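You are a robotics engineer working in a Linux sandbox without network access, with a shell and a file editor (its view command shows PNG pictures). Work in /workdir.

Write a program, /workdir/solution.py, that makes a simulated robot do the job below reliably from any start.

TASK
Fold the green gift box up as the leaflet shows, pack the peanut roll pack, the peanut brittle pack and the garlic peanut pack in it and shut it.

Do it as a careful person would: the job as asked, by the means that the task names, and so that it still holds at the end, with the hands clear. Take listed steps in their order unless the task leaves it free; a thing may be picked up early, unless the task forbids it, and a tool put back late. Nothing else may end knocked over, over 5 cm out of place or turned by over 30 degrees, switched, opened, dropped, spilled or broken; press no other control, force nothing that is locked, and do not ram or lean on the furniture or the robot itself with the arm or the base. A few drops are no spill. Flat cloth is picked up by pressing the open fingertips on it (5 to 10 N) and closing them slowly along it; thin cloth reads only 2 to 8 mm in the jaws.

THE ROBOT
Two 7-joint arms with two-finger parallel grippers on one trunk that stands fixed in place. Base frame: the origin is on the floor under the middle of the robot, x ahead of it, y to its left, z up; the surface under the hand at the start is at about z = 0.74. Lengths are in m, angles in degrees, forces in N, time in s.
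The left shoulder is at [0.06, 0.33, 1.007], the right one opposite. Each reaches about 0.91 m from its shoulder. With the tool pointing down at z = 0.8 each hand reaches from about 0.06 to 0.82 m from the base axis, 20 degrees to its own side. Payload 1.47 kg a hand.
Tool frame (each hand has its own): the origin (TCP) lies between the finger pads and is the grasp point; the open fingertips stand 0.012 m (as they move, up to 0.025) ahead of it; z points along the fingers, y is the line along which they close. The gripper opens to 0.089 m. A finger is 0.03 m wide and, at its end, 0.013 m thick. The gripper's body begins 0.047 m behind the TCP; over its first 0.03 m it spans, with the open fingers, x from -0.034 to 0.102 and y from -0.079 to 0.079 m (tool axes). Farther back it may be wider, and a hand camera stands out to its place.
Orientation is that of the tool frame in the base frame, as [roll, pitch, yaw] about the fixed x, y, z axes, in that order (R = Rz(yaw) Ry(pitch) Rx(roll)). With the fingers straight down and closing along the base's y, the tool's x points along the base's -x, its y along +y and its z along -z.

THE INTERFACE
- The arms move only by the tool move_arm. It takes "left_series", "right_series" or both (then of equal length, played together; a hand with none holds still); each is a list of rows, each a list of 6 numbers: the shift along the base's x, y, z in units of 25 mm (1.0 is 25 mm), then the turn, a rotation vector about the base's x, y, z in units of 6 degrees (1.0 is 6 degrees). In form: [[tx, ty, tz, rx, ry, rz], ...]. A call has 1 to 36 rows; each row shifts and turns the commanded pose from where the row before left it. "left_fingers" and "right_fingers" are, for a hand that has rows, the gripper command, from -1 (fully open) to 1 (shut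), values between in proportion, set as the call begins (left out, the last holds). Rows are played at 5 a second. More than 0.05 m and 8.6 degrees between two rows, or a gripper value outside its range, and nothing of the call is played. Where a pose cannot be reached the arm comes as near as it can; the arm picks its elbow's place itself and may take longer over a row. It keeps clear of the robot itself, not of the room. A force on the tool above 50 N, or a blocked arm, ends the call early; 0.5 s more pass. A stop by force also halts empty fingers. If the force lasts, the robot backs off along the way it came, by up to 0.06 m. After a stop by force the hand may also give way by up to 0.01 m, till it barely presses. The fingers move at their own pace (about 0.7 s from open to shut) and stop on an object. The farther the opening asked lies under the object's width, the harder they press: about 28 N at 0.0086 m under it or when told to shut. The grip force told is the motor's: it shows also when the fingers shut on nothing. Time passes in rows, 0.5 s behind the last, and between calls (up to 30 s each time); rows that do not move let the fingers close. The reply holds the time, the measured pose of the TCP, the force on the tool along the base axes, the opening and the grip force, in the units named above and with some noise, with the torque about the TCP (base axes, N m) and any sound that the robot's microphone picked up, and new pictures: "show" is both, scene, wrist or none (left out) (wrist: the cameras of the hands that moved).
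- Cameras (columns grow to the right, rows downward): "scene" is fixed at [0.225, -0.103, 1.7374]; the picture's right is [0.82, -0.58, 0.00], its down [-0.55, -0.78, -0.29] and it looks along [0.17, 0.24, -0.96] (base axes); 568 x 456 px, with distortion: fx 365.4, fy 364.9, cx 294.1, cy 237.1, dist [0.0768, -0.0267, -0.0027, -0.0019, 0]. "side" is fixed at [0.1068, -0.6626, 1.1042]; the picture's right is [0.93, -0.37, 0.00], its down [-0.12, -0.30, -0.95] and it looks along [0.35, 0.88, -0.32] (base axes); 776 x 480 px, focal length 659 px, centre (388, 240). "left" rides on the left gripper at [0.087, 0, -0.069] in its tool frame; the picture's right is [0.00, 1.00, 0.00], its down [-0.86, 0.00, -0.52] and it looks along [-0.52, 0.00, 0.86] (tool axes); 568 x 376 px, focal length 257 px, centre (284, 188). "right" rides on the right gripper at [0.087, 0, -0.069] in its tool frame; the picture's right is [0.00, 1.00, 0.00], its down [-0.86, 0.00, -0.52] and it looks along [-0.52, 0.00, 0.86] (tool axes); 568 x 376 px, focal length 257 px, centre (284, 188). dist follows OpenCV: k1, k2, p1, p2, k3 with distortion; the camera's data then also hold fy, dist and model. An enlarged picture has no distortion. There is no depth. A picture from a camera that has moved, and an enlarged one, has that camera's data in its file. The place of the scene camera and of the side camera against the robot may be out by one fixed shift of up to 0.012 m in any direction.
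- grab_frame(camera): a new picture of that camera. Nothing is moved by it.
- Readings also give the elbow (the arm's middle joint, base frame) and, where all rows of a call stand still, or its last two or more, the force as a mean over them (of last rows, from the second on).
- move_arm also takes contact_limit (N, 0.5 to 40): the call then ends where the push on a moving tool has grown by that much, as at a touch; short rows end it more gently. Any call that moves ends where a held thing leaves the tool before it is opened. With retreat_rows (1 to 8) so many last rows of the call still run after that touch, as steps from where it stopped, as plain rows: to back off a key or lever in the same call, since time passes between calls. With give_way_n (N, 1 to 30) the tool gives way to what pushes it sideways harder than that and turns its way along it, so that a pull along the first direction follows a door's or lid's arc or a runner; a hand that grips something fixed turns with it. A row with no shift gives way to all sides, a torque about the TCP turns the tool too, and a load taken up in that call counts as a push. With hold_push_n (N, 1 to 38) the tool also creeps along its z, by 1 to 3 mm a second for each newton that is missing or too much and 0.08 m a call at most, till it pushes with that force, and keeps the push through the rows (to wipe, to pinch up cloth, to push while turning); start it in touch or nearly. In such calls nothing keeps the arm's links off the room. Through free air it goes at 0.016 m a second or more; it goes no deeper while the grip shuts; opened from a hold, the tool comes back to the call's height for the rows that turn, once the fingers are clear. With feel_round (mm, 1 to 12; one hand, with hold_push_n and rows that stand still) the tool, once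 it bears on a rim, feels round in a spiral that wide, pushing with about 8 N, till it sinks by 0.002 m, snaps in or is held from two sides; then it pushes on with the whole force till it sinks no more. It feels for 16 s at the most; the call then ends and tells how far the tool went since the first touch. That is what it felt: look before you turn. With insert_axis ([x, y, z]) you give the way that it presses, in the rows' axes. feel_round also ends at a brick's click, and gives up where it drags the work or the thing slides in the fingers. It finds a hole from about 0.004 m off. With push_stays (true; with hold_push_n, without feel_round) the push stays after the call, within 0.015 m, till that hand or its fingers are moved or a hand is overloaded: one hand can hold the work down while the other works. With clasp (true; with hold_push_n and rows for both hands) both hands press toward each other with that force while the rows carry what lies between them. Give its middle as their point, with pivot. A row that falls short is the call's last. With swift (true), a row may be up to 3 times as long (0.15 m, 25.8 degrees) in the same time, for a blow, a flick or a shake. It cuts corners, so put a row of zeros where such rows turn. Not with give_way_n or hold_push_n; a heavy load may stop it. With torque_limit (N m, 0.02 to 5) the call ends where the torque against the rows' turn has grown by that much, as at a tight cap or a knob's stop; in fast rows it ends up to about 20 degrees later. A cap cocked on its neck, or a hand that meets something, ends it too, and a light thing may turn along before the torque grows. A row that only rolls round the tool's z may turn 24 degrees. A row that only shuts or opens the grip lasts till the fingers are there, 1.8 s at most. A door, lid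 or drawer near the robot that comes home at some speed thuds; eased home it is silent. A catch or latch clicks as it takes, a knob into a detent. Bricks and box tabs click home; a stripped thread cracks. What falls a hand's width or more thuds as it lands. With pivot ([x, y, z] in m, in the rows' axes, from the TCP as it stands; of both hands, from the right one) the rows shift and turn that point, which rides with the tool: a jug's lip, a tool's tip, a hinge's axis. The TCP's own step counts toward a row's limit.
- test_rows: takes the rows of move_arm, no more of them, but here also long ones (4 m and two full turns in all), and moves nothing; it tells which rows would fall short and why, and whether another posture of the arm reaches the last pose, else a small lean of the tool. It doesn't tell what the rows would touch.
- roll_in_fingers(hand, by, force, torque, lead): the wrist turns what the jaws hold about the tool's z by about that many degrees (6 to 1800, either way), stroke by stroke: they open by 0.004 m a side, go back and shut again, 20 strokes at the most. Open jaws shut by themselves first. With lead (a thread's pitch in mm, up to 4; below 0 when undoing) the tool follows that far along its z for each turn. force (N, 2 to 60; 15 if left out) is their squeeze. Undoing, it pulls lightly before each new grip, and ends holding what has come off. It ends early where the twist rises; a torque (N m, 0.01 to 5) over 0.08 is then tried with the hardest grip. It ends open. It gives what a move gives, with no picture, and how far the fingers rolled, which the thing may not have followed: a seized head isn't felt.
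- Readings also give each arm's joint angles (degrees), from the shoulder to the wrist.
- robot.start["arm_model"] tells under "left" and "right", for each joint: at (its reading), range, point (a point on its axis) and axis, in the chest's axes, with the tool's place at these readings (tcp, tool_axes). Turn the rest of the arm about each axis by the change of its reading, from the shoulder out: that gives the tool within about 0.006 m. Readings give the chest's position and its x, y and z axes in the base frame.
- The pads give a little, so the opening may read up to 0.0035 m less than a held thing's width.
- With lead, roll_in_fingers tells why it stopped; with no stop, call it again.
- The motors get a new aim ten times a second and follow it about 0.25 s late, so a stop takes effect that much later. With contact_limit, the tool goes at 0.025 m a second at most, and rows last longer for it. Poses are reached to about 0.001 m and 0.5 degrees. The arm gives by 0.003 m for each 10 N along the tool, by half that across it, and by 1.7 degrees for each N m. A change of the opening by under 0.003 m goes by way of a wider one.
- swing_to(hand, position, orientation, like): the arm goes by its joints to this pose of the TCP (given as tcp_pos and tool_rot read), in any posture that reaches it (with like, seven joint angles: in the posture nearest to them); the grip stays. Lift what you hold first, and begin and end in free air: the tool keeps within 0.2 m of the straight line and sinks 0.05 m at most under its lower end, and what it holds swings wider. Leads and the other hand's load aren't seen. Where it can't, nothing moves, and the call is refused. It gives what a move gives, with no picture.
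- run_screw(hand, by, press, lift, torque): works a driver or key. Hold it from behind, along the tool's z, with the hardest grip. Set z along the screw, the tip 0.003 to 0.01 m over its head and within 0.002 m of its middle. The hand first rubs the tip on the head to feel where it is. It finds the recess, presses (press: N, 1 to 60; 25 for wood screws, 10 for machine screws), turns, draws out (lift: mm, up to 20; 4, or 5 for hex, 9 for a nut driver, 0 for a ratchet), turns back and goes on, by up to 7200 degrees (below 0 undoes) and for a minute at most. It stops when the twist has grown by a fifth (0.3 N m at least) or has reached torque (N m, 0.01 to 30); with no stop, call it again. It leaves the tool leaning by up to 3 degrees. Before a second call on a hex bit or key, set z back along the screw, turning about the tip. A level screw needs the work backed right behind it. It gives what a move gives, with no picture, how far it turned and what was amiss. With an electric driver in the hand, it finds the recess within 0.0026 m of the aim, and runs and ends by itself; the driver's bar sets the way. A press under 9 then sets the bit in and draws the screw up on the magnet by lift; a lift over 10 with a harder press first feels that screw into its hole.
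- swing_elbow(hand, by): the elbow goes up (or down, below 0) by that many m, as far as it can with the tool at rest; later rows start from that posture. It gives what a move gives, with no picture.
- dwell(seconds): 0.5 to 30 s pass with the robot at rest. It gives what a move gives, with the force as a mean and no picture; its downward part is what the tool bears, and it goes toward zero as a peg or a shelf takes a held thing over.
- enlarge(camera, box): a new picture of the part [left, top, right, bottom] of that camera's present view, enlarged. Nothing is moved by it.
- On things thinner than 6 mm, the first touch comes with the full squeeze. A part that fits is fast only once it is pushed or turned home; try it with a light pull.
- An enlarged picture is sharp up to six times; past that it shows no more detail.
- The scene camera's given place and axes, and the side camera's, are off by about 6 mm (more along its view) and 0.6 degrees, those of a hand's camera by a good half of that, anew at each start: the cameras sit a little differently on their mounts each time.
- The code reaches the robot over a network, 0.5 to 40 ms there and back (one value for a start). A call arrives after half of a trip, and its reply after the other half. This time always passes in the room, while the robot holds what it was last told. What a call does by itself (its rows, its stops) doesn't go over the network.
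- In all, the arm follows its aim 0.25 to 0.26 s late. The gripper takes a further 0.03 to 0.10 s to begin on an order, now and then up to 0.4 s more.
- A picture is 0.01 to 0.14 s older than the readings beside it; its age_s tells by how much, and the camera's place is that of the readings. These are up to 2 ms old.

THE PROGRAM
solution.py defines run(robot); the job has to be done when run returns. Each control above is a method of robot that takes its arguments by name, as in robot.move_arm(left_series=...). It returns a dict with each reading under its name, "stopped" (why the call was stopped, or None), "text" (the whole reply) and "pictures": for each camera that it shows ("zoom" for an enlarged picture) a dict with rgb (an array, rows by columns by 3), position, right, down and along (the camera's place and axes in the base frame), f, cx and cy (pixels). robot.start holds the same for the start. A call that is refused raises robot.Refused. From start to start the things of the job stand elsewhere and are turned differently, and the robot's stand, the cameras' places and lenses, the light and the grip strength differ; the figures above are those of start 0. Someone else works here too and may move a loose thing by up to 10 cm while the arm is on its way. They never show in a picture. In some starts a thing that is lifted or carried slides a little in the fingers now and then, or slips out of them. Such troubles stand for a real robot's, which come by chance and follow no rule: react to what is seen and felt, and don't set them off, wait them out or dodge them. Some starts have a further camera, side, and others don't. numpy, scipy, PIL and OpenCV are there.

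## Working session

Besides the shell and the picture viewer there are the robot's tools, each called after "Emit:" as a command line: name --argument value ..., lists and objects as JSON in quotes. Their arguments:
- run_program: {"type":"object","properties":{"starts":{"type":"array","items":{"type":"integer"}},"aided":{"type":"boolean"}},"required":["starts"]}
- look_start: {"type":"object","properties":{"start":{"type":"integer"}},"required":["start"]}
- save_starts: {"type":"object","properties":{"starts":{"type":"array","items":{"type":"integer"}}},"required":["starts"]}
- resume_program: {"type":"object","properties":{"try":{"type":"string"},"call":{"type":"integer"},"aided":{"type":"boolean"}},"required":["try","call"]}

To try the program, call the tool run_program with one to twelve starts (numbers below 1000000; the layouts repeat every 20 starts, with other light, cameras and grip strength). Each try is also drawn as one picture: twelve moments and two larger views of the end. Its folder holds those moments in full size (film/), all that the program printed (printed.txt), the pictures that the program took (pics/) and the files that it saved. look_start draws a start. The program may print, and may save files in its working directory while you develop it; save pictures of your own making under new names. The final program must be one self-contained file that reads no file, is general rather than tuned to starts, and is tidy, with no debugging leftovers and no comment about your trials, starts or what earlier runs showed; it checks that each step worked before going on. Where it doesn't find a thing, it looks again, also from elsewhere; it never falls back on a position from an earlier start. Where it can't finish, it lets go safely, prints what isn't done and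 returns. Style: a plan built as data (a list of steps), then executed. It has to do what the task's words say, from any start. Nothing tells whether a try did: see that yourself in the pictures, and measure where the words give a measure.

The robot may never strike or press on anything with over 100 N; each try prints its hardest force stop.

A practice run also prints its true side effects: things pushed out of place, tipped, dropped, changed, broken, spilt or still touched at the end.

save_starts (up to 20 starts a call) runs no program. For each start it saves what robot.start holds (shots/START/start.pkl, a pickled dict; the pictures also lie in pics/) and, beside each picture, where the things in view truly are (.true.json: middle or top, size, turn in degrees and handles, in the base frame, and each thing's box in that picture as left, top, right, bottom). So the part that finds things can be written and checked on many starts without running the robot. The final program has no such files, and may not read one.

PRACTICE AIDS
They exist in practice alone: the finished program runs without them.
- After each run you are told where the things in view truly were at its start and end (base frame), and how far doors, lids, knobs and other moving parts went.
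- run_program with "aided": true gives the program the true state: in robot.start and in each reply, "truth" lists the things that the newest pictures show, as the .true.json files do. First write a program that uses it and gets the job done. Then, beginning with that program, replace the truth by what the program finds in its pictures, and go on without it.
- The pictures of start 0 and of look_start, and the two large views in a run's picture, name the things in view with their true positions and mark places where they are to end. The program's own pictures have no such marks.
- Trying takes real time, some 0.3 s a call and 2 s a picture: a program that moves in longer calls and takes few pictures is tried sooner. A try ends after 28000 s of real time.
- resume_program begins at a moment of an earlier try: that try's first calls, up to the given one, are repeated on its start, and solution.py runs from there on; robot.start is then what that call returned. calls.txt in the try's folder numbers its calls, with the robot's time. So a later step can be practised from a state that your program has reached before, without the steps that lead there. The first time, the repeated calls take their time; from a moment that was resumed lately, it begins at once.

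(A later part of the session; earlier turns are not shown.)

```bash
cd /workdir; cat dev/lib2.py; cat dev/steps.py
```

```text
import json, time
import numpy as np
from PIL import Image
from scipy.spatial.transform import Rotation as Rot
np.set_printoptions(precision=4,suppress=True,linewidth=200)
def rz(a): return Rot.from_euler('z',a,degrees=True).as_matrix()
DOWN=np.diag([1.,-1,-1])
V=lambda *a: np.array(a,float)
sin=lambda a: np.sin(np.radians(a)); cos=lambda a: np.cos(np.radians(a))
def tip(w): return float(np.interp(w,[0,0.011,0.022,0.040,0.055,0.070,0.080,0.089],[0.0244,0.0249,0.0248,0.0238,0.0220,0.0187,0.0158,0.0122]))
def gw(w): return float(np.clip(1-2*w/0.0889,-1,1))
def ori(az,lean): return Rot.from_rotvec([-lean[1],lean[0],0],degrees=True).as_matrix()@rz(az)@DOWN
MID={'left':-45.,'right':-322.}   # middle of the range of the camera's azimuth (base frame)
class Count:
    def __init__(s,r): s._r=r; s.n=0; s.start=r.start
    def __getattr__(s,k):
        f=getattr(s._r,k)
        def call(**kw):
            s.n+=1; return f(**kw)
        return call
class Rig:
    def __init__(s,robot):
        s.r=Count(robot); s.last=robot.start; s.cmd={}; s.T={}; s.cams={k:v for k,v in robot.start.get('pictures',{}).items() if k in ('side','scene')}
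        s.note(robot.start); s.c=V(0,0,0.74); s.yaw=0.
        for h in ('left','right'): s.sync(h,MID[h])
    def note(s,r):
        for t in r.get('truth') or []: s.T[t['name'].replace('green gift box ','')]=t
    def pose(s,h): return np.array(s.last[h+'_tcp_pos']),Rot.from_euler('xyz',s.last[h+'_tool_rot'],degrees=True).as_matrix()
    def sync(s,h,near=None):
        p,R=s.pose(h); u=-R[:,2]; n=np.hypot(u[0],u[1]); lean=u[:2]/max(n,1e-9)*np.degrees(np.arctan2(n,u[2]))
        x=Rot.from_rotvec([lean[1],-lean[0],0],degrees=True).apply(R[:,0]); az=np.degrees(np.arctan2(x[1],x[0]))
        near=s.cmd[h][1] if near is None else near
        s.cmd[h]=(p,near+(az-near+180)%360-180,lean)
    def F(s,h): return rz(-s.yaw)@np.array(s.last[h+'_ft_force'])
    def at(s,P,az,lean=(0,0),t=(0,0,0.0244)):
        B=rz(s.yaw); return (s.c+B@V(*P),az+s.yaw,B[:2,:2]@V(*lean),V(*t))
    def here(s,h,d=(0,0,0)):
        p,az,l=s.cmd[h]; return (p+rz(s.yaw)@V(*d),az,l,V(0,0,0))
    def where(s,h,t=(0,0,0.0244)):
        p,R=s.pose(h); return rz(-s.yaw)@(p+R@V(*t)-s.c)
    def go(s,left=None,right=None,v=0.03,w=7.5,lf=None,rf=None,**kw):
        W={h:(x if isinstance(x,list) else [x]) for h,x in (('left',left),('right',right)) if x is not None}
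        m=max(len(x) for x in W.values()); seq={h:[s.cmd[h]] for h in W}; idx=[]
        for i in range(m):
            seg={}; n=1
            for h in W:
                p,az,l=seq[h][-1]; P,AZ,L,t=W[h][min(i,len(W[h])-1)]; P0=p+ori(az,l)@t
                seg[h]=(P0,az,l,P,AZ,L,t)
                n=max(n,np.linalg.norm(P-P0)/v,np.linalg.norm(P-ori(AZ,L)@t-p)/0.04,np.hypot(AZ-az,np.linalg.norm(L-l)*1.3)/w)
            n=int(np.ceil(n-1e-6)); idx+=[i]*n
            for h,(P0,az,l,P,AZ,L,t) in seg.items():
                for k in np.arange(1,n+1)/n:
                    a=az+k*(AZ-az); e=l+k*(L-l); seq[h].append((P0+k*(P-P0)-ori(a,e)@t,a,e))
        rows={h:[[float(x) for x in np.r_[(b[0]-a[0])/0.025,Rot.from_matrix(ori(*b[1:])@ori(*a[1:]).T).as_rotvec(degrees=True)/6]] for a,b in zip(q,q[1:])] for h,q in seq.items()}
        for a in range(0,len(idx),36):
            k=dict(kw)
            for h in W: k[h+'_series']=rows[h][a:a+36]
            if lf is not None: k['left_fingers']=lf
            if rf is not None: k['right_fingers']=rf
            s.last=s.r.move_arm(**k); s.note(s.last)
            extra=[l for l in s.last['text'].split('\n') if not l.startswith(('clock','left_','right_','chest','left joints','right joints','truth')) and 'as much as was asked' not in l and 'stops so far' not in l and 'left the tool' not in l and 'force on the tool changed' not in l]
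            if extra: print('   !!',' | '.join(extra)[:260])
            if 'out of reach' in s.last['text']: raise RuntimeError('short')
            if s.last['stopped']:
                for h in W: s.cmd[h]=seq[h][min(a+18,len(idx))]; s.sync(h)
                if 'left the tool' in s.last['stopped']:
                    j=int(np.argmin([sum(np.linalg.norm(seq[h][i+1][0]-s.cmd[h][0]) for h in W) for i in range(a,min(a+36,len(idx)))]))+a
                    return s.go(**{h:W[h][min(idx[j],len(W[h])-1):] for h in W},v=v,w=w,**kw)
                if 'contact_limit' not in kw: raise RuntimeError(s.last['stopped'])
                return s.last['stopped']
        for h in W: s.cmd[h]=seq[h][-1]
        if 'hold_push_n' in kw:
            for h in W: s.sync(h)
    def trim(s,*hs):
        s.last=s.r.move_arm(**{h+'_series':[[0]*6] for h in hs})
        for h in hs:
            d=s.pose(h)[0]-s.cmd[h][0]
            s.sync(h)
    def grip(s,**k):
        s.last=s.r.move_arm(**{h+'_series':[[0]*6] for h in k},**{h+'_fingers':gw(w) for h,w in k.items()})
        extra=[l for l in s.last['text'].split('\n') if not l.startswith(('clock','left_','right_','chest','left joints','right joints','truth')) and 'as much as was asked' not in l and 'stops so far' not in l and 'left the tool' not in l]
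        if extra: print('   !!',' | '.join(extra)[:260])
    def snap(s,cam,name,box=None):
        r=s.r.enlarge(camera=cam,box=box) if box is not None else s.r.grab_frame(camera=cam)
        p=r['pictures']['zoom' if box is not None else cam]; s.note(r)
        Image.fromarray(p['rgb']).save('%s.png'%name)
        json.dump({k:(v.tolist() if hasattr(v,'tolist') else v) for k,v in p.items() if k!='rgb'},open(name+'.json','w'))
        return p
    def zoom(s,cam,name,P,half):
        if cam not in s.cams: s.cams[cam]=s.r.grab_frame(camera=cam)['pictures'][cam]
        c=s.cams[cam]
        d=np.array(P)-c['position']; z=d@c['along']
        u=c['cx']+c['f']*(d@c['right'])/z; v=c['cy']+c['f']*(d@c['down'])/z; k=c['f']*half/z
        H,Wd=c['rgb'].shape[:2]
        return s.snap(cam,name,[int(max(0,u-k*Wd/H)),int(max(0,v-k)),int(min(Wd,u+k*Wd/H)),int(min(H,v+k))])
    def look(s,name,P=(0,0.03,0.06),half=0.14,cam='scene',fix=False):
        s.T={}; s.zoom(cam,name,s.c+rz(s.yaw)@V(*P),half)
        sh=lambda k: ''.join(x[0] for x in k.split()).upper() if ' ' in k else k
        
        if 'back wall' not in s.T or 'front wall' not in s.T:
            c=s.cams[cam]; d=s.c+V(0,0,0.03)-c['position']; z=d@c['along']; u=int(c['cx']+c['f']*(d@c['right'])/z); v=int(c['cy']+c['f']*(d@c['down'])/z)
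            s.note(s.r.enlarge(camera=cam,box=[u-20,v-20,u+20,v+20]))
        if 'back wall' not in s.T or 'front wall' not in s.T:
            for cc in ('left','right'):
                if 'back wall' not in s.T or 'front wall' not in s.T: s.note(s.r.grab_frame(camera=cc))
        A=' '.join('%s=%.0f'%(sh(k),t['now']) for k,t in sorted(s.T.items()) if abs(t.get('now',0))>1.5)
        try:
            c,yaw=boxpose(s); d=rz(-s.yaw)@(c-s.c)*1000; b=s.T['green gift box']
            print(' >',name,A,'| off %.1f %.1f yaw %.1f z %.0f tilt %s'%(d[0],d[1],(yaw-s.yaw+180)%360-180,(b['centre'][2]-.741)*1000,b.get('tilt')),'| F',*(np.round(s.F(h),1) for h in ('left','right')))
            if fix: s.c,s.yaw=c,yaw
        except KeyError: print(' >',name,A)
    def say(s,tag):
        print(tag,*('%s %s F%s w%.3f'%(h[0],np.round(s.where(h)*1000,1),np.round(s.F(h),1),s.last[h+'_gripper_width']) for h in ('left','right')))
PIV={'back wall':(0,.0535),'front wall':(0,-.0535),'left outer wall':(-.0933,0),'right outer wall':(.0933,0)}
FLAT={'left back ear':(-.091,.0823),'right back ear':(.091,.0823),'left front ear':(-.091,-.0823),'right front ear':(.091,-.0823),'lid':(0,.1104),'left wall top':(-.1503,0),'right wall top':(.1503,0),'tuck flap':(0,.215)}
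def boxpose(g):
    A=[(0,0)];B=[g.T['green gift box']['centre'][:2]]
    for k,p in PIV.items():
        if k in g.T: A.append(p);B.append(g.T[k]['pivot'][:2])
    for k,p in FLAT.items():
        if k in g.T and abs(g.T[k]['pivot'][2]-0.741)<0.0005: A.append(p);B.append(g.T[k]['pivot'][:2])
    A=np.array(A);B=np.array(B);a=A-A.mean(0);b=B-B.mean(0)
    yaw=np.degrees(np.arctan2((a[:,0]*b[:,1]-a[:,1]*b[:,0]).sum(),(a*b).sum()))
    R=rz(yaw); c=B.mean(0)-R[:2,:2]@A.mean(0)
    return np.r_[c,0.74],yaw
TIPV=np.array([(x,y,z) for x in (-.015,.015) for y,z in ((-.0075,.0244),(.0075,.0244),(-.013,.02),(.013,.02))])
def touch(g,P,n,az,lean):
    """closed fingertip against the plane through P with outward normal n"""
    R=ori(az,lean); k=np.max((TIPV-V(0,0,.0244))@R.T@-n)
    return g.at(P+n*(k+0.00075),az,lean)
def sides(g,P,az,lean,t=(0,0,0.0244)):
    """mirrored poses; arguments are those of the right hand"""
    return dict(right=g.at(P,az,lean,t),left=g.at((-P[0],P[1],P[2]),-180-az,(-lean[0],lean[1]),(t[0],-t[1],t[2])))
def both(g,L,**k):
    L=[sides(g,*a) for a in L]; return g.go(left=[d['left'] for d in L],right=[d['right'] for d in L],**k)
E=(0.015,0,0.0244); N=(-0.015,0,0.0244)
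LIKE=[-70,30,85,115,-30,75,-110]
def home(g,hands=('left','right')):
    for h in hands:
        s=1 if h=='left' else -1; az=-135 if s>0 else -225
        g.last=g.r.swing_to(hand=h,position=[0.42,0.15+s*0.3,1.0],orientation=[180,0,(az+180)%360-180],like=LIKE); g.sync(h,az)
def park(g,fix=True,name='park'):
    both(g,[((0.25,0,0.2),-120,(0,0))],w=8,lf=1,rf=1)
    bad=[h for h in ('left','right') if g.last[h+'_joint angles'][1]<15 or abs(g.last[h+'_joint angles'][0]+60)>65]
    if bad: print('   reset',bad); home(g,bad); both(g,[((0.25,0,0.2),-120,(0,0))],w=8)
    g.trim('left','right'); g.look(name,half=0.2,fix=fix)
def carry(g):
    g.c,g.yaw=boxpose(g); home(g)
    S=lambda x,z,a=-2: ((x+0.0055,0.076,z),-180,(a,0),E)
    both(g,[S(0.147,0.1),S(0.147,0.01)],lf=1,rf=1); g.trim('left','right'); both(g,[S(0.147,-0.001),S(0.1315,-0.001)],v=0.003)
    c0,y0=g.c,g.yaw; L=[];R=[]
    for t in np.linspace(0,1,9)[1:]:
        g.c=c0+t*(V(*GOAL[:2],0.74)-c0); g.yaw=y0+t*(GOAL[2]-y0); d=sides(g,*S(0.1315,-0.001)); L.append(d['left']); R.append(d['right'])
    g.go(left=L,right=R,v=0.008); both(g,[S(0.147,0.002),S(0.147,0.15,0)]); park(g,name='carry')
GOAL=(0.44,0.12,-90)
def Fr(g,y,z,a): return g.at((0.0+XL,y,z),-90,(0,-a),N)
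def Bk(g,y,z,a): return g.at((0.0+XL,y,z),-90,(0,a),E)
XL=0.028
def clasp(g,poses,axis,P,d=0.003):
    """poses(d): both hands d inside the edges"""
    for i in range(5):
        g.go(**poses(d),v=0.003); g.last=g.r.dwell(seconds=0.5)
        f=(abs(g.F('left')[axis])+abs(g.F('right')[axis]))/2
        if f>P-1.2: break
        d+=min(0.003,(P-f)*0.00042)
    print('   clasp d %.1f f %.1f n %d'%(d*1000,f,i),np.round(g.where('left',E)*1000,1),np.round(g.where('right',E if axis==0 else N)*1000,1))
    return d
def lift(pose,L,d):
    """pose(r,z,lean): fingertip edge r outside the crease"""
    arc=lambda th,r: pose(r*cos(th),r*sin(th)-0.001,-2)
    return ([arc(th,L-d) for th in (5,10,20,30)],[arc(th,L-min(d,0.0045)) for th in (40,50,60)],[arc(45,L),arc(30,L+0.004),arc(18,L+0.009)])
def push(pose,L,top):
    return [pose(L*cos(th),min(L*sin(th)-0.013,L-0.014),6) for th in (30,45,60,75)]+[pose((L-0.014)*cos(th)+0.001*sin(th),(L-0.014)*sin(th)-0.001*cos(th),0) for th in (90,105,120,135,147,158) if th<=top]
def front(g):
    F=lambda *a: Fr(g,*a); B=lambda *a: Bk(g,*a)
    g.go(left=[g.at((-0.15,0.2,0.15),-90),B(0.277,0.1,-2),B(0.277,0.01,-2)],right=[g.at((0.15,-0.1,0.15),-90),F(-0.12,0.1,-2),F(-0.12,0.01,-2)]); g.trim('left','right')
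    g.go(left=B(0.277,-0.001,-2),right=F(-0.12,-0.001,-2),v=0.003)
    d=clasp(g,lambda d: dict(left=B(0.2665-d,-0.001,-2),right=F(-0.11+d,-0.001,-2)),1,14)
    pose=lambda r,z,a: F(-0.0535-r,z,a); A=lift(pose,0.0565,d)
    g.go(right=A[0],v=0.004); g.look('f30')
    g.go(right=A[1],left=B(0.2665-d/2,-0.001,-2),v=0.004); g.look('f60')
    g.go(right=A[2],left=B(0.2665,-0.001,-2),v=0.006)
    W=push(pose,0.0565,158); g.go(right=W[:5],v=0.006); g.look('f90'); g.go(right=W[5:],v=0.006)
    g.go(right=W[-2:3:-1]+[pose(0.025,0.042,0)],v=0.01)
    g.go(right=[F(-0.078,0.03,0),F(-0.075,0.01,-2)],left=B(0.277,0.01,-2)); g.trim('left','right'); g.look('front',half=0.2,fix=True)
def back(g):
    F=lambda *a: Fr(g,*a); B=lambda *a: Bk(g,*a)
    g.go(left=B(0.277,-0.001,-2),right=F(-0.072,-0.001,-2),v=0.003)
    d=clasp(g,lambda d: dict(left=B(0.2665-d,-0.001,-2),right=F(-0.0543+d,-0.001,-2)),1,14)
    pose=lambda r,z,a: B(0.215+r,z,min(a,0)); A=lift(pose,0.0515,d)
    g.go(left=A[0],v=0.004); g.look('t30')
    g.go(left=A[1],right=F(-0.0543+d/2,-0.001,-2),v=0.004); g.look('t60')
    g.go(left=A[2],right=F(-0.0543,-0.001,-2),v=0.006)
    W=push(pose,0.0515,120); g.go(left=[pose(0.065,0.012,0)]+W,v=0.006); g.look('t120')
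    g.go(left=[W[-3],pose(0.035,0.04,0)],right=[F(-0.06,0.002,0),F(-0.075,0.004,0)],v=0.012); g.look('tuck',half=0.2,fix=True)
    H=lambda th,a=0,r=0.1615,dy=0,dz=0: g.at((-0.045,0.0535+r*cos(th)+dy,0.001+r*sin(th)+dz),0,(0,-a),(0,0,0.0364))
    g.go(left=[B(0.255,0.08,0),H(0,dz=0.06)],lf=-1); g.trim('left'); g.go(left=H(0))
    g.grip(left=0)
    g.go(right=F(-0.08,0.1,0)); holder(g,'right')
    g.go(left=[H(th,max(0,th-117),0.162) for th in (10,20,30,45,60,75,90,105,120,130,142)],v=0.012)
    g.go(left=[H(th,max(0,th-117)) for th in (130,120,105,90,78)],v=0.015)
    g.grip(left=0.07); g.go(left=g.here('left',(0,0,0.07))); g.look('back1',half=0.2,fix=True)
    Y=lambda r,th,a=0: touch(g,V(-0.04,0.0535+r*cos(th),0.001+r*sin(th)),V(0,sin(th),-cos(th)),90,(-12,a))
    g.go(left=[g.at((-0.05,0.1,0.25),45),g.at((-0.04,0.2,0.24),90,(-12,0)),g.at((-0.04,0.19,0.17),90,(-12,0))],lf=1); g.trim('left')
    g.go(left=[Y(0.19,th) for th in (65,80,95,110,122)]+[Y(0.14,125),Y(0.09,128),Y(0.047,130)],v=0.015)
    g.go(left=[Y(0.047,th) for th in (140,150,158)],v=0.005)
    g.go(left=[Y(0.047,145),Y(0.047,130),Y(0.09,128),Y(0.14,125)]+[Y(0.19,th) for th in (122,110,95,80,68)]+[g.at((-0.2,0.17,0.2),90,(-12,0))],v=0.02)
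    unhold(g,'right'); park(g,name='back')
def holder(g,h,x=0.203):
    s=1 if h=='right' else -1; az=-360 if s>0 else 180; t=(0.015,0,tip(0.07)); L=(s*15,0)
    g.go(**{h:[g.at((s*x,0,0.1),az,L,t=t),g.at((s*x,0,0.008),az,L,t=t)],h[0]+'f':gw(0.07)},w=8); g.trim(h)
    g.go(**{h:g.at((s*x,0,-0.005),az,L,t=t)},v=0.004)
def unhold(g,h):
    g.go(**{h:g.here(h,(0,0,0.012))},v=0.004); g.trim(h); g.go(**{h:g.here(h,(0,0,0.11))})
def baseholder(g,h):
    s=1 if h=='right' else -1; t=(0,0,tip(0.06))
    g.go(**{h:[g.at((s*0.035,0.0,0.12),-90,t=t),g.at((s*0.035,0.005,0.012),-90,t=t)],h[0]+'f':gw(0.06)},w=8); g.trim(h)
    g.go(**{h:g.at((s*0.035,0.005,-0.004),-90,t=t)},v=0.004)
def ear(g,h,f,wall=80,r=0.037):
    s=1 if h=='right' else -1
    a=V(0,f*cos(wall),sin(wall)); n=V(0,-f*sin(wall),cos(wall)); X=V(s,0,0); O=V(s*0.091,f*0.0535,0.001)+0.008*a
    def at(th,d=(0,0,0)):
        u=cos(th)*X+sin(th)*n; m=sin(th)*X-cos(th)*n
        P=O+r*u; P[2]=0.0105+0.002*sin(th)
        return touch(g,P+V(s*d[0],f*d[1],d[2]),m,-90,(s*45,f*np.interp(th,[30,100,130],[15,0,-10 if f>0 else 0])))
    return at
def ears(g,h):
    s=1 if h=='right' else -1; o='left' if s>0 else 'right'
    baseholder(g,o)
    for f in (1,-1):
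        at=ear(g,h,f)
        g.go(**{h:[at(0,(0.08,0.02,0.09)),at(0,(0.06,0.02,0.01))]}); g.trim(h); g.go(**{h:[at(0,(0.0,0.02,0.002))]})
        g.go(**{h:[at(th) for th in (0,15,30,45,60,80,100,115,130,140,150)]},v=0.01)
        g.go(**{h:[at(th) for th in (135,120,100,80,60)]+[at(60,(0.06,0,0.07))]},v=0.015)
    if s>0:
        g.go(right=[g.at((0.13,-0.1,0.1),-90,(20,-20)),g.at((0.06,-0.1,0.045),-90,(30,-20))]); g.go(right=touch(g,V(0.06,-0.052,0.04),V(0,-1,0),-90,(30,-20)),v=0.01)
        g.go(right=[g.at((0.06,-0.1,0.045),-90,(30,-20)),g.at((0.2,-0.08,0.12),-90,(45,0)),g.at((0.2,0.12,0.1),-90,(45,15)),g.at((0.075,0.12,0.04),-90,(45,25))]); g.go(right=touch(g,V(0.075,0.056,0.035),V(0,1,0),-90,(45,25)),v=0.01)
        g.go(right=[g.at((0.075,0.12,0.04),-90,(45,25)),g.at((0.22,0.12,0.1),-90,(30,15))])
    unhold(g,o); park(g,name='ears_'+h)
def earsL(g): ears(g,'left')
def earsR(g): ears(g,'right')
def prebend(g):
    S=((0.13,0,0.03),0.06,'side')
    P=lambda x,z,l=-2: ((x,0,z),-180,(l,0),E)
    both(g,[P(0.224,0.1),P(0.224,0.01)]); g.trim('left','right'); both(g,[P(0.224,-0.001)],v=0.003)
    d=clasp(g,lambda d: sides(g,*P(0.211-d,-0.001)),0,9)
    pose=lambda r,z,a: P(0.154+r,z,a); A=lift(pose,0.057,d)
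    both(g,A[0]+A[1],v=0.004); both(g,A[2],v=0.006); g.look('p0',*S)
    both(g,[P(0.21,0.004,6),P(0.18,0.004,6),P(0.162,0.001,0),P(0.158,-0.0005,-2)],v=0.005); g.look('p1',*S)
    d=clasp(g,lambda d: sides(g,*P(0.156-d,-0.0005)),0,18); g.look('p2',*S)
    arc=lambda th,r: P(0.0933+r*cos(th),r*sin(th)-0.0005)
    R=0.0627-d
    both(g,[arc(4,R-0.001),arc(8,R-0.003)],v=0.002); g.look('p3',*S)
    both(g,[arc(14,R-0.003),arc(20,R-0.002)],v=0.003); g.look('p4',*S)
    both(g,[arc(30,0.053),P(0.13,0.027)],v=0.003); g.look('p5',*S)
    both(g,[P(0.15,0.02,0),P(0.175,0.02,0),P(0.19,0.1,0)],v=0.01); g.trim('left','right'); g.look('p6',half=0.2,fix=True)
def play(robot,steps,c=None,yaw=None,n0=0):
    g=Rig(robot); g.r.n=n0
    if c is not None: g.c,g.yaw=V(*c,0.74),yaw
    for f in steps:
        try: f(g)
        except RuntimeError as e: print('FAILED',f.__name__,e,g.last['left_joint angles'],g.last['right_joint angles']); g.say('at'); return
        print('== %s done, call %d, c=(%.4f,%.4f),yaw=%.2f'%(f.__name__,g.r.n,g.c[0],g.c[1],g.yaw),*(np.round(g.last[h+'_joint angles']).astype(int) for h in ('left','right')))
```

```bash
cd /workdir; cat dev/g2.py; cat dev/b.sh; cat dev/mont.py; cat runs/034*/printed.txt | tail -80
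```

```text
def wipe(g,h):
    s=1 if h=='right' else -1; az=-360 if s>0 else 180; t=(0,0,tip(0.08))
    g.go(**{h:[g.at((s*0.2,0,0.15),az,t=t),g.at((s*0.096,0,0.13),az,t=t),g.at((s*0.096,0,0.066),az,t=t)],h[0]+'f':gw(0.08)},w=8); g.trim(h)
    g.go(**{h:g.at((s*0.096,0,0.0575),az,t=t)},v=0.003); g.look('w0',(s*0.08,0,0.04),0.08,'side')
    for w in (0.073,0.066,0.059,0.052):
        g.grip(**{h:w})
    g.look('w1',(s*0.08,0,0.04),0.08,'side')
def roll(g,h):
    s=1 if h=='right' else -1
    S=((s*0.09,0,0.05),0.08,'side')
    def go(L,**k): g.go(**{h:[sides(g,*a)[h] for a in L]},**k)
    f=h[0]+'f'; K=(0,0.0075,0.0244)
    def C(x,z,l=0): return ((x,0,z),-90,(l,-8),K)
    go([C(0.18,0.12),C(0.17,0.05)],w=8); g.trim(h)
    go([C(0.135,0.055),C(0.11,0.066),C(0.088,0.073)],v=0.008); g.look('c_up',*S)
    w=0.045; T=(0,w/2+0.0075,tip(w))
    def I(x,z,l=0): return ((x,0,z),-90,(l,-8),T)
    go([I(0.075,0.073),I(0.062,0.068),I(0.056,0.058)],v=0.005,**{f:gw(w)}); g.look('d_flat',*S)
    go([I(0.05,0.045),I(0.046,0.03)],v=0.005); g.look('e_down',*S)
    go([I(0.0445,0.015)],v=0.005); g.look('f_low',*S)
    for w in (0.03,0.018,0.008,0.0):
        go([((0.0948,0,0.015),-90,(0,-8),(0,-max(w,0.007)/2,tip(w)))]*2,v=0.003,**{f:gw(w)}); g.look('g_%02d'%(w*1000),*S)
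    go([((0.0948,0,0.015),-90,(0,-8),(0,-0.01,tip(0.04)))]*2,v=0.01,**{f:gw(0.04)}); g.look('h_open',*S)
def wipeL(g): wipe(g,'left')
def rollR(g): roll(g,'right')
def run(robot): play(robot,[carry,front,back,earsL,earsR,prebend,wipeL,rollR])
#!/bin/bash
cd /workdir; cat dev/lib2.py dev/steps.py dev/$1.py > solution.py; python3 -c "import solution"
import sys,glob
from PIL import Image, ImageDraw
# mont.py out cols width files...
out,cols,w=sys.argv[1],int(sys.argv[2]),int(sys.argv[3]); fs=sys.argv[4:]
ims=[Image.open(f).convert('RGB') for f in fs]
ims=[i.resize((w,int(i.size[1]*w/i.size[0]))) for i in ims]
h=max(i.size[1] for i in ims)
W=Image.new('RGB',(w*cols,h*((len(ims)+cols-1)//cols)))
for k,(i,f) in enumerate(zip(ims,fs)):
    d=ImageDraw.Draw(i); t=f.split('/')[-1][:-4]; d.rectangle([0,0,7*len(t),12],fill='black'); d.text((2,0),t,fill='yellow'); W.paste(i,((k%cols)*w,(k//cols)*h))
W.save(out)
   reset ['left']
 > carry  | off 0.2 -0.8 yaw 0.0 z 0 tilt 0 | F [-1.2 -0.9 -0.5] [ 0.2 -0.  -0.3]
== carry done, call 15, c=(0.4392,0.1198),yaw=-90.00 [-117   36  121  132  -32   71 -128] [ -87   16  119  125  -16   64 -109]
   clasp d 7.4 f 14.4 n 3 [ 25.2 266.6   2.5] [  27.3 -110.7   -0.1]
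 > f30 FW=22 | off -1.5 -0.4 yaw 0.5 z 0 tilt 0 | F [ 0.7 14.7 -0.2] [  0.9 -13.7   2.5]
 > f60 FW=66 | off -0.6 -2.5 yaw 0.2 z 0 tilt 0 | F [0.8 4.5 0.9] [-0.  -2.7  1.2]
 > f90 BW=3 FW=87 | off -0.8 0.0 yaw -0.2 z 3 tilt 3 | F [-0.8  0.6  2.1] [ 0.8 -1.4  0.1]
 > front FW=76 | off -0.4 -0.4 yaw 0.1 z 0 tilt 0 | F [-0.1  0.9  0.1] [-0.5 -0.1  0.4]
== front done, call 41, c=(0.4388,0.1202),yaw=-89.90 [  -1   72   50   50  -50   73 -143] [ -86  -33  138  116   34   44 -148]
   clasp d 7.4 f 13.9 n 3 [ 24.5 266.4   2. ] [ 27.5 -54.9   0.1]
 > t30 FW=94 TF=31 | off -1.2 -0.6 yaw 0.6 z 0 tilt 0 | F [-0.5 10.9  3.8] [  4.3 -13.8   7.4]
 > t60 FW=93 TF=59 | off -1.1 -0.4 yaw 0.4 z 0 tilt 0 | F [-1.7  4.   5. ] [ 1.4 -9.2  8.2]
 > t120 FW=92 TF=119 | off -1.2 0.5 yaw 0.6 z 0 tilt 0 | F [0.3 2.3 0.7] [-0.1 -1.1  3.1]
 > tuck FW=76 TF=60 | off -0.3 -6.2 yaw 0.7 z 0 tilt 0 | F [ 0.5 -0.6 -0.7] [ 0.7 -0.3  0.4]
 > back1 BW=64 FW=76 TF=7 | off 0.2 0.7 yaw -0.3 z 0 tilt 0 | F [-0.9 -0.4  0.1] [-0.4 -0.9 13. ]
   reset ['left', 'right']
 > back  | off -0.1 -1.3 yaw 0.6 z 0 tilt 0 | F [0.6 0.7 0.3] [-0.2  0.3 -1.1]
== back done, call 92, c=(0.4320,0.1204),yaw=-88.85 [-118   38  122  134  -34   72 -127] [ -80   21  114  125  -22   65 -105]
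 > ears_left LBE=74 LFE=75 | off 0.1 -0.4 yaw -0.2 z 0 tilt 0 | F [-0.4 -0.5 -0.2] [0.  0.3 0.7]
== earsL done, call 115, c=(0.4316,0.1203),yaw=-89.07 [-106   54  118  133  -46   83 -115] [ -81   20  115  125  -20   65 -107]
 > ears_right LBE=74 LFE=74 RBE=73 RFE=75 | off -0.2 0.4 yaw 0.2 z 0 tilt 0 | F [ 0.5  0.5 -0.7] [ 0.8 -0.1  0.2]
== earsR done, call 142, c=(0.4320,0.1206),yaw=-88.85 [-107   54  118  133  -46   82 -116] [-67  36 108 124 -36  73 -94]
   clasp d 4.7 f 7.9 n 1 [-210.7    0.5   -0. ] [210.3  -0.6   0. ]
 > p0 LBE=74 LFE=74 LIW=27 RBE=73 RFE=74 RIW=13 | off 3.6 0.1 yaw 0.6 z 0 tilt 0 | F [-0.3  0.4  0.4] [ 0.1 -0.2 -0.6]
 > p1 LBE=74 LFE=75 LIW=156 LWT=24 RBE=73 RFE=74 RIW=11 | off -46.4 3.3 yaw -0.2 z 0 tilt 0 | F [-6.1 -1.1 12.2] [ 9.4 -1.4  4.8]
   clasp d 17.7 f 4.6 n 4 [-143.1    2.     3.4] [141.3  -0.3  -0.2]
 > p2 BW=72 FW=73 LBE=102 LFE=106 LIW=156 LOW=19 LWT=24 ROW=-42 RWT=-7 | off -52.2 2.8 yaw -0.5 z 30 tilt 19 | F [-6.3  0.  11. ] [2.8 0.1 2.5]
 > p3 BW=72 FW=72 LBE=114 LFE=119 LIW=156 LOW=21 LWT=24 RIW=-13 ROW=-42 RWT=-8 | off -50.2 2.4 yaw -0.2 z 37 tilt 23 | F [-1.4 -0.8  1.1] [ 1.3  0.5 -0.6]
 > p4 BW=71 FW=72 LBE=119 LFE=124 LIW=156 LOW=15 LWT=20 RIW=-14 ROW=-39 RWT=-9 | off -53.0 2.2 yaw -0.3 z 42 tilt 22 | F [-0.6  0.1  1.4] [ 1.2 -0.8 -0.4]
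 > p5 BW=66 FW=68 LBE=74 LFE=75 LIW=93 LOW=8 LWT=11 RIW=3 ROW=-10 RWT=2 | off -64.6 1.9 yaw 1.6 z 4 tilt 3 | F [ 0.1 -0.9 -0.2] [ 0.   0.3 -0.6]
 > p6 BW=66 FW=69 LBE=69 LFE=71 LIW=82 LOW=7 LWT=10 RIW=3 RWT=2 | off -64.6 1.9 yaw 1.6 z 5 tilt 3 | F [-0.2  0.4 -1. ] [ 0.4 -0.9  0.8]
== prebend done, call 180, c=(0.4326,0.1852),yaw=-87.21 [-104   36  106  144  -42   57  -56] [-42  19  78 129 -25  50 -40]
 > w0 BW=66 FW=69 LBE=69 LFE=70 LIW=82 LOW=7 LWT=10 RIW=3 RWT=2 | off 0.0 0.0 yaw 0.0 z 6 tilt 3 | F [-0.6  1.1  2. ] [-0.  -0.5  0.3]
 > w1 BW=84 FW=88 LBE=68 LFE=70 LIW=82 LOW=7 LWT=10 lid=-4 RIW=3 TF=6 | off 0.5 -0.0 yaw -0.0 z 5 tilt 3 | F [0.  0.3 7.9] [-0.1 -0.5 -0.6]
== wipeL done, call 189, c=(0.4326,0.1852),yaw=-87.21 [-129    3  136  148   -4   34  104] [-42  19  78 129 -25  50 -40]
 > c_up LBE=68 LFE=70 LIW=82 LOW=7 LWT=10 RBE=73 RFE=74 ROW=-12 RWT=2 | off 1.2 -0.0 yaw -0.0 z 6 tilt 4 | F [-1.8  0.8  7. ] [0.1 0.5 0.1]
 > d_flat LBE=68 LFE=69 LIW=82 LOW=7 LWT=10 RBE=73 RFE=74 ROW=-12 RWT=2 | off 1.2 -0.0 yaw -0.0 z 6 tilt 4 | F [-0.9  0.5  7.6] [0.2 0.1 0.7]
 > e_down FW=88 LBE=68 LFE=69 LIW=82 LOW=7 LWT=10 RBE=82 RFE=82 ROW=-12 RWT=2 | off 1.1 -0.1 yaw -0.1 z 6 tilt 4 | F [-1.4 -0.   7.9] [0.1 0.8 1.1]
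 > f_low FW=88 LBE=67 LFE=69 LIW=82 LOW=7 LWT=10 RBE=84 RFE=84 ROW=-11 RWT=2 | off 1.3 -0.1 yaw 0.0 z 5 tilt 3 | F [-0.2 -1.4  8.1] [0.7 0.9 0.2]
 > g_30 FW=88 LBE=66 LFE=68 LIW=82 LOW=7 LWT=10 RBE=87 RFE=88 ROW=-10 RWT=2 | off 1.1 0.2 yaw -0.1 z 4 tilt 3 | F [-2.   0.9  7. ] [ 1.1 -0.8 -1. ]
 > g_18 FW=88 LBE=66 LFE=68 LIW=82 LOW=7 LWT=10 RBE=87 RFE=87 ROW=-10 RWT=2 | off 1.0 0.4 yaw 0.2 z 5 tilt 3 | F [-0.7  0.1  8. ] [0.9 0.7 0.4]
 > g_08 LBE=66 LFE=68 LIW=82 LOW=7 LWT=10 RBE=87 RFE=87 RIW=3 ROW=-10 RWT=2 | off 1.2 -0.0 yaw -0.0 z 5 tilt 3 | F [-1.3 -0.5  7.5] [ 0.7 -0.2  0.1]
 > g_00 LBE=65 LFE=66 LIW=82 LOW=7 LWT=10 RBE=89 RFE=89 RIW=3 ROW=-10 RWT=2 | off 1.2 0.3 yaw 0.3 z 4 tilt 3 | F [-0.2 -0.6  6.4] [ 0.6 -0.  -0.9]
 > h_open FW=87 LBE=65 LFE=66 LIW=82 LOW=7 LWT=10 RBE=75 RFE=75 ROW=-11 RWT=2 | off 1.3 0.4 yaw 0.3 z 5 tilt 3 | F [-1.1  0.1  6.7] [0.5 0.6 0.4]
== rollR done, call 236, c=(0.4326,0.1852),yaw=-87.21 [-129    3  136  148   -4   34  104] [  1  51  59 106 -63  55 -93]
```

```bash
cd /workdir; cat runs/033_start16/printed.txt | tail -32; ls runs/033_start16 runs/033_start16/pics | head -80; ls start0 start0/pics
```

```text
   reset ['left']
 > carry  | off 1.3 -0.4 yaw 0.2 z 0 tilt 0 | F [-0.2 -0.2  0.5] [-0.1 -0.3  0.3]
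== carry done, call 15, c=(0.4396,0.1187),yaw=-89.85 [-116   36  120  132  -33   72 -128] [ -87   15  119  125  -15   64 -111]
 > front FW=40 | off 2.8 20.1 yaw -1.5 z 7 tilt 8 | F [ 0.2 -0.4 -0.1] [-0.1  0.6  0. ]
== front done, call 30, c=(0.4597,0.1159),yaw=-91.39 [ -10   68   50   60  -50   69 -144] [ -88  -40  142  104   34   49 -144]
 > tuck BW=6 FW=40 | off 1.3 30.1 yaw -2.9 z 5 tilt 5 | F [-0.9 -0.   0.2] [-0.2  0.4  0.4]
   !! left hand out of reach, approached as far as the arm can: row 3 (row 3: the arm would meet the other arm; short by 0.016 m and 1.0 degrees)
FAILED back short [7.1, 75.6, 46.7, 24.9, -45.0, 87.0, -158.8] [-89.7, -42.0, 141.7, 102.3, 33.8, 47.9, -142.8]
at l [-33.5 258.6  69.6] F[-0.6  1.   0.2] w0.089 r [ -25.4 -122.     4.2] F[ 0.2 -0.2  0. ] w0.000
runs/033_start16:
calls.txt
carry.json
carry.png
film
film.png
front.json
front.png
pics
printed.txt
solution.py
tuck.json
tuck.png

runs/033_start16/pics:
000_left.json
000_left.png
000_right.json
000_right.png
000_scene.json
000_scene.png
000_side.json
000_side.png
016_zoom.json
016_zoom.png
017_zoom.json
017_zoom.png
018_left.json
018_left.png
019_right.json
019_right.png
035_zoom.json
035_zoom.png
036_zoom.json
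036_zoom.png
037_left.json
037_left.png
038_right.json
038_right.png
047_zoom.json
047_zoom.png
start0:
pics

start0/pics:
000_left.json
000_left.png
000_right.json
000_right.png
000_scene.json
000_scene.png
000_side.json
000_side.png
```

View /workdir/start0/pics/000_side.png

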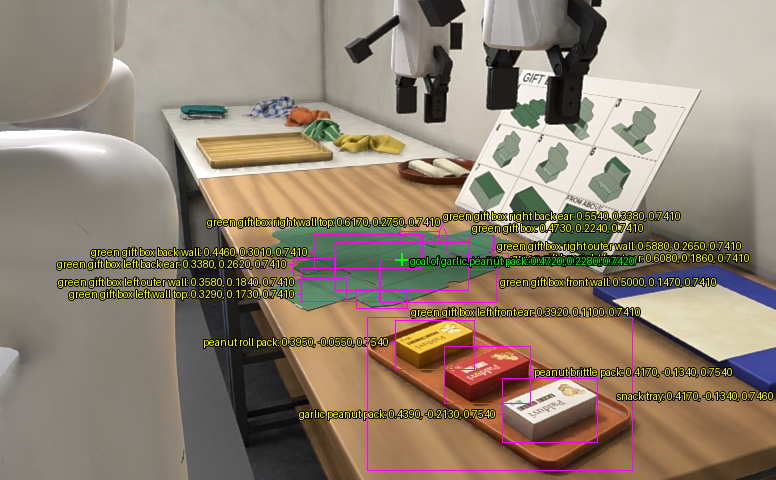

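View /workdir/start0/pics/000_scene.png

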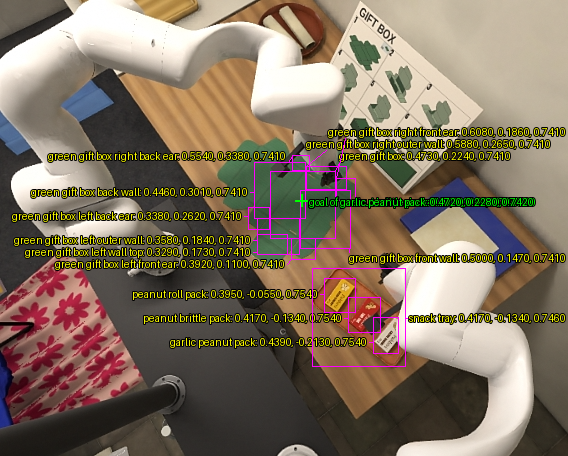

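```bash
cd /workdir; cat runs/033_start5/printed.txt | tail -32; ls runs/033_start5; tail -62 runs/033_start5/calls.txt | cut -c1-150
```

```text
   reset ['left', 'right']
 > back  | off 0.1 -3.1 yaw 0.8 z 0 tilt 0 | F [ 0.6 -0.2 -0.5] [-0.1  0.5  0.4]
== back done, call 67, c=(0.4256,0.1191),yaw=-90.22 [-117   38  122  134  -34   72 -128] [ -82   24  118  128  -24   66 -101]
 > ears_left LBE=73 LFE=75 | off -0.0 0.5 yaw -0.1 z 0 tilt 0 | F [ 0.  -0.2 -0.4] [ 0.1 -0.6  0. ]
== earsL done, call 89, c=(0.4261,0.1191),yaw=-90.33 [-102   58  118  132  -49   87 -114] [ -82   24  117  127  -23   66 -102]
 > ears_right LBE=73 LFE=75 RBE=73 RFE=74 | off 0.1 0.7 yaw 0.0 z 0 tilt 0 | F [ 0.4 -0.3  0.4] [ 0.  -0.4  0.2]
== earsR done, call 117, c=(0.4269,0.1189),yaw=-90.33 [-103   58  118  132  -49   86 -114] [-67  40 110 125 -39  75 -90]
 > p1 LBE=73 LFE=74 LIW=36 LOW=5 LWT=6 RBE=73 RFE=74 RIW=36 ROW=4 RWT=5 | off -1.4 0.8 yaw 0.0 z 0 tilt 0 | F [ 0.7  0.1 -0.6] [ 0.1 -1.  -0.5]
 > p2 LBE=87 LFE=88 LIW=34 LOW=85 LWT=5 RBE=85 RFE=86 RIW=37 ROW=81 RWT=6 | off -3.0 -19.9 yaw -0.9 z 5 tilt 6 | F [ 0.8 -0.5 -0.6] [0.6 0.6 0.3]
 > p3 LBE=73 LFE=75 LIW=24 LOW=40 RBE=73 RIW=25 ROW=38 | off -2.6 -17.9 yaw -0.3 z 0 tilt 0 | F [-0.3 -0.1  0.2] [1.  0.2 0.2]
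== prebend done, call 137, c=(0.4090,0.1217),yaw=-90.61 [-99  40 100 144 -50  57 -54] [-46  24  80 133 -32  48 -33]
 > w0 BW=64 FW=71 LBE=74 LFE=75 LIW=24 LOW=40 RIW=25 ROW=38 | off 0.1 0.2 yaw 0.0 z 0 tilt 0 | F [-0.4 -1.1  3.7] [ 0.  -0.6  0.1]
w l [-96.2   2.9  51.7] F[-1.6  0.1  8.4] w0.071 r [217.3  17.9  78.8] F[0.2 0.2 0. ] w0.000
w l [-96.2   2.2  52.1] F[-1.4 -0.6  8.9] w0.064 r [217.3  17.9  78.8] F[ 0.4 -0.6 -0.4] w0.000
w l [-96.1   1.7  52.1] F[-0.5 -0.9  7.4] w0.057 r [217.4  17.9  78.8] F[ 0.9 -0.3 -0.7] w0.000
w l [-96.1   1.9  52. ] F[-1.2 -0.1  9.5] w0.050 r [217.4  17.9  78.8] F[-1.2 -0.5 -0.9] w0.000
 > w1 BW=82 FW=91 LBE=74 LFE=76 LIW=24 LOW=5 RIW=25 | off 0.2 0.3 yaw 0.1 z 0 tilt 0 | F [-1.2 -0.1  9.5] [-1.2 -0.5 -0.9]
== wipeL done, call 146, c=(0.4090,0.1217),yaw=-90.61 [-121    4  138  149   -5   34  111] [-46  24  80 133 -32  48 -33]
 > c_105 LBE=74 LFE=76 RBE=90 RFE=90 RIW=36 ROW=90 RWT=6 | off 0.3 0.0 yaw 0.0 z 0 tilt 0 | F [-0.1  0.5  7.5] [0.1 0.6 0. ]
 > d_flat LBE=74 LFE=76 LOW=3 RBE=90 RFE=90 RIW=82 ROW=90 RWT=13 | off 0.3 0.0 yaw 0.0 z 0 tilt 0 | F [-0.3 -0.   6.8] [0.6 0.3 1.4]
 > e_down FW=91 LBE=74 LFE=76 LOW=4 RBE=89 RFE=89 RIW=123 ROW=89 RWT=10 | off 0.3 0.1 yaw -0.0 z 0 tilt 0 | F [-0.2 -0.1  7.7] [ 0.2 -0.7  1.2]
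e l [-95.9   1.7  51.6] F[-0.2 -0.1  7.7] w0.049 r [77.1  0.2 29.7] F[ 0.2 -0.7  1.2] w0.045
 > f_low FW=91 LBE=74 LFE=76 LOW=4 RBE=89 RFE=89 RIW=122 ROW=87 RWT=7 | off 0.3 0.1 yaw -0.0 z 0 tilt 0 | F [-0.5 -0.7  7.3] [-0.1 -0.1  0.1]
f l [-95.8   1.7  51.6] F[-0.5 -0.7  7.3] w0.049 r [74.1  0.  19.4] F[-0.1 -0.1  0.1] w0.046
 > g_30 FW=92 LBE=64 LFE=67 RBE=89 RFE=90 RIW=139 ROW=89 | off 7.0 0.2 yaw -0.0 z 2 tilt 1 | F [-0.1 -0.4  5.9] [-2.5  0.6 -1.4]
g l [-95.    1.5  51.3] F[-0.1 -0.4  5.9] w0.049 r [81.3  0.6 19.3] F[-2.5  0.6 -1.4] w0.041
 > g_15 FW=92 LBE=72 LFE=76 LOW=2 RBE=90 RFE=90 RIW=130 ROW=90 RWT=38 | off 0.9 0.6 yaw -0.3 z 3 tilt 2 | F [-1.5 -0.3  7.8] [-0.4 -0.3 -0.1]
g l [-96.6   1.5  51.4] F[-1.5 -0.3  7.8] w0.049 r [87.2 -0.2 20.8] F[-0.4 -0.3 -0.1] w0.015
 > g_00 LBE=72 LFE=76 LOW=2 RBE=90 RFE=90 RIW=127 ROW=90 RWT=53 | off 1.7 1.1 yaw -0.1 z 3 tilt 2 | F [ 0.4 -0.7  6.8] [-1.2  0.8  0.3]
g l [-95.8   1.5  51.3] F[ 0.4 -0.7  6.8] w0.049 r [92.3  0.2 20.2] F[-1.2  0.8  0.3] w0.007
 > h_open FW=92 LBE=72 LFE=76 LOW=2 RBE=89 RFE=90 RIW=115 ROW=89 RWT=36 | off 1.6 1.1 yaw -0.1 z 2 tilt 2 | F [0.7 0.  6.4] [-0.6 -1.3  0.3]
== rollR done, call 188, c=(0.4090,0.1217),yaw=-90.61 [-121    4  138  149   -5   34  111] [-12  43  66 122 -66  51 -86]
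back.json
back.png
back1.json
back1.png
c_105.json
c_105.png
calls.txt
carry.json
carry.png
d_flat.json
d_flat.png
e_down.json
e_down.png
ears_left.json
ears_left.png
ears_right.json
ears_right.png
f_low.json
f_low.png
film
film.png
front.json
front.png
g_00.json
g_00.png
g_15.json
g_15.png
g_30.json
g_30.png
h_open.json
h_open.png
p1.json
p1.png
p2.json
p2.png
p3.json
p3.png
pics
printed.txt
solution.py
tuck.json
tuck.png
w0.json
w0.png
w1.json
w1.png
127 242.6 s move_arm
128 242.6 s enlarge
129 242.9 s enlarge
130 242.9 s grab_frame
131 243.0 s grab_frame
132 246.7 s move_arm
133 247.4 s move_arm
134 247.4 s enlarge
135 247.7 s enlarge
136 247.7 s grab_frame
137 247.7 s grab_frame
138 254.2 s move_arm
139 255.0 s move_arm
140 256.1 s move_arm
141 256.1 s enlarge
142 257.4 s move_arm
143 258.3 s move_arm
144 259.2 s move_arm
145 260.1 s move_arm
146 260.1 s enlarge
147 264.1 s move_arm
148 264.8 s move_arm
149 268.7 s move_arm
150 268.7 s enlarge
151 269.1 s enlarge
152 269.1 s grab_frame
153 269.1 s grab_frame
154 271.6 s move_arm
155 271.6 s enlarge
156 272.0 s enlarge
157 272.0 s grab_frame
158 272.1 s grab_frame
159 274.2 s move_arm
160 274.2 s enlarge
161 274.6 s enlarge
162 274.6 s grab_frame
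163 274.6 s grab_frame
164 275.7 s move_arm
165 275.8 s enlarge
166 276.1 s enlarge
167 276.1 s grab_frame
168 276.2 s grab_frame
169 277.5 s move_arm
170 277.5 s enlarge
171 277.8 s enlarge
172 277.9 s grab_frame
173 277.9 s grab_frame
174 279.2 s move_arm
175 279.2 s enlarge
176 279.6 s enlarge
177 279.6 s grab_frame
178 279.6 s grab_frame
179 281.3 s move_arm
180 281.3 s enlarge
181 281.7 s enlarge
182 281.7 s grab_frame
183 281.7 s grab_frame
184 282.6 s move_arm
185 282.7 s enlarge
186 283.0 s enlarge
187 283.1 s grab_frame
188 283.1 s grab_frame
```

```bash
cd /workdir; python3 - <<'E'
import json
t=json.load(open('shots/5/pics/000_scene.true.json'))
for x in t['things']:
    print({k:v for k,v in x.items() if k!='box'})
print([k for k in t if k!='things'])
E
```

```text
{'name': 'green gift box', 'centre': [0.468, 0.118, 0.741], 'size': [0.186, 0.107, 0.002], 'yaw': -73.0, 'tilt': 0, 'foot_top_z': [0.74, 0.742]}
{'name': 'peanut roll pack', 'centre': [0.457, -0.369, 0.754], 'size': [0.084, 0.04, 0.02], 'yaw': -22.0, 'tilt': 0, 'foot_top_z': [0.744, 0.764]}
{'name': 'green gift box inside', 'top': [0.472, 0.119, 0.742], 'size': [0.147, 0.081], 'yaw': -73.0}
{'name': 'peanut brittle pack', 'centre': [0.491, -0.294, 0.754], 'size': [0.084, 0.04, 0.02], 'yaw': -25.0, 'tilt': 0, 'foot_top_z': [0.744, 0.764]}
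{'name': 'garlic peanut pack', 'centre': [0.524, -0.219, 0.754], 'size': [0.084, 0.04, 0.02], 'yaw': -28.0, 'tilt': 0, 'foot_top_z': [0.744, 0.764]}
{'name': 'green gift box front wall', 'centre': [0.39, 0.095, 0.741], 'moves': 'turns', 'axis': [-0.28, 0.96, 0.0], 'pivot': [0.417, 0.103, 0.741], 'now': 0.0, 'shut_open': [90.0, 0.0]}
{'name': 'green gift box left outer wall', 'centre': [0.433, 0.235, 0.741], 'moves': 'turns', 'axis': [0.96, 0.28, 0.0], 'pivot': [0.441, 0.208, 0.741], 'now': -0.0, 'shut_open': [90.0, 0.0]}
{'name': 'green gift box back wall', 'centre': [0.547, 0.141, 0.741], 'moves': 'turns', 'axis': [0.28, -0.96, 0.0], 'pivot': [0.519, 0.133, 0.741], 'now': -0.0, 'shut_open': [90.0, 0.0]}
{'name': 'green gift box left front ear', 'centre': [0.358, 0.205, 0.741], 'handles': [[0.357, 0.223, 0.741]], 'moves': 'turns', 'axis': [0.96, 0.28, 0.0], 'pivot': [0.363, 0.182, 0.741], 'now': -0.0, 'shut_open': [90.0, 0.0]}
{'name': 'green gift box left wall top', 'centre': [0.424, 0.265, 0.741], 'moves': 'turns', 'axis': [0.96, 0.28, 0.0], 'pivot': [0.425, 0.262, 0.741], 'now': 0.0, 'shut_open': [90.0, 0.0]}
{'name': 'green gift box left back ear', 'centre': [0.512, 0.251, 0.741], 'handles': [[0.504, 0.267, 0.741]], 'moves': 'turns', 'axis': [0.96, 0.28, 0.0], 'pivot': [0.521, 0.229, 0.741], 'now': 0.0, 'shut_open': [90.0, 0.0]}
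{'name': 'green gift box right outer wall', 'centre': [0.503, 0.001, 0.741], 'moves': 'turns', 'axis': [-0.96, -0.28, 0.0], 'pivot': [0.494, 0.029, 0.741], 'now': -0.0, 'shut_open': [90.0, 0.0]}
{'name': 'green gift box right front ear', 'centre': [0.423, -0.014, 0.741], 'handles': [[0.432, -0.031, 0.741]], 'moves': 'turns', 'axis': [-0.96, -0.28, 0.0], 'pivot': [0.415, 0.007, 0.741], 'now': -0.0, 'shut_open': [90.0, 0.0]}
{'name': 'green gift box left inner wall', 'centre': [0.416, 0.294, 0.741], 'handles': [[0.41, 0.313, 0.741]], 'moves': 'turns', 'axis': [0.96, 0.28, 0.0], 'pivot': [0.424, 0.267, 0.741], 'now': 0.0, 'shut_open': [90.0, 0.0]}
{'name': 'snack tray', 'centre': [0.491, -0.294, 0.746], 'size': [0.13, 0.27, 0.012], 'yaw': -24.0, 'tilt': 0, 'foot_top_z': [0.74, 0.752]}
{'name': 'green gift box right back ear', 'centre': [0.577, 0.031, 0.741], 'handles': [[0.579, 0.013, 0.741]], 'moves': 'turns', 'axis': [-0.96, -0.28, 0.0], 'pivot': [0.573, 0.054, 0.741], 'now': 0.0, 'shut_open': [90.0, 0.0]}
['time_s']
```

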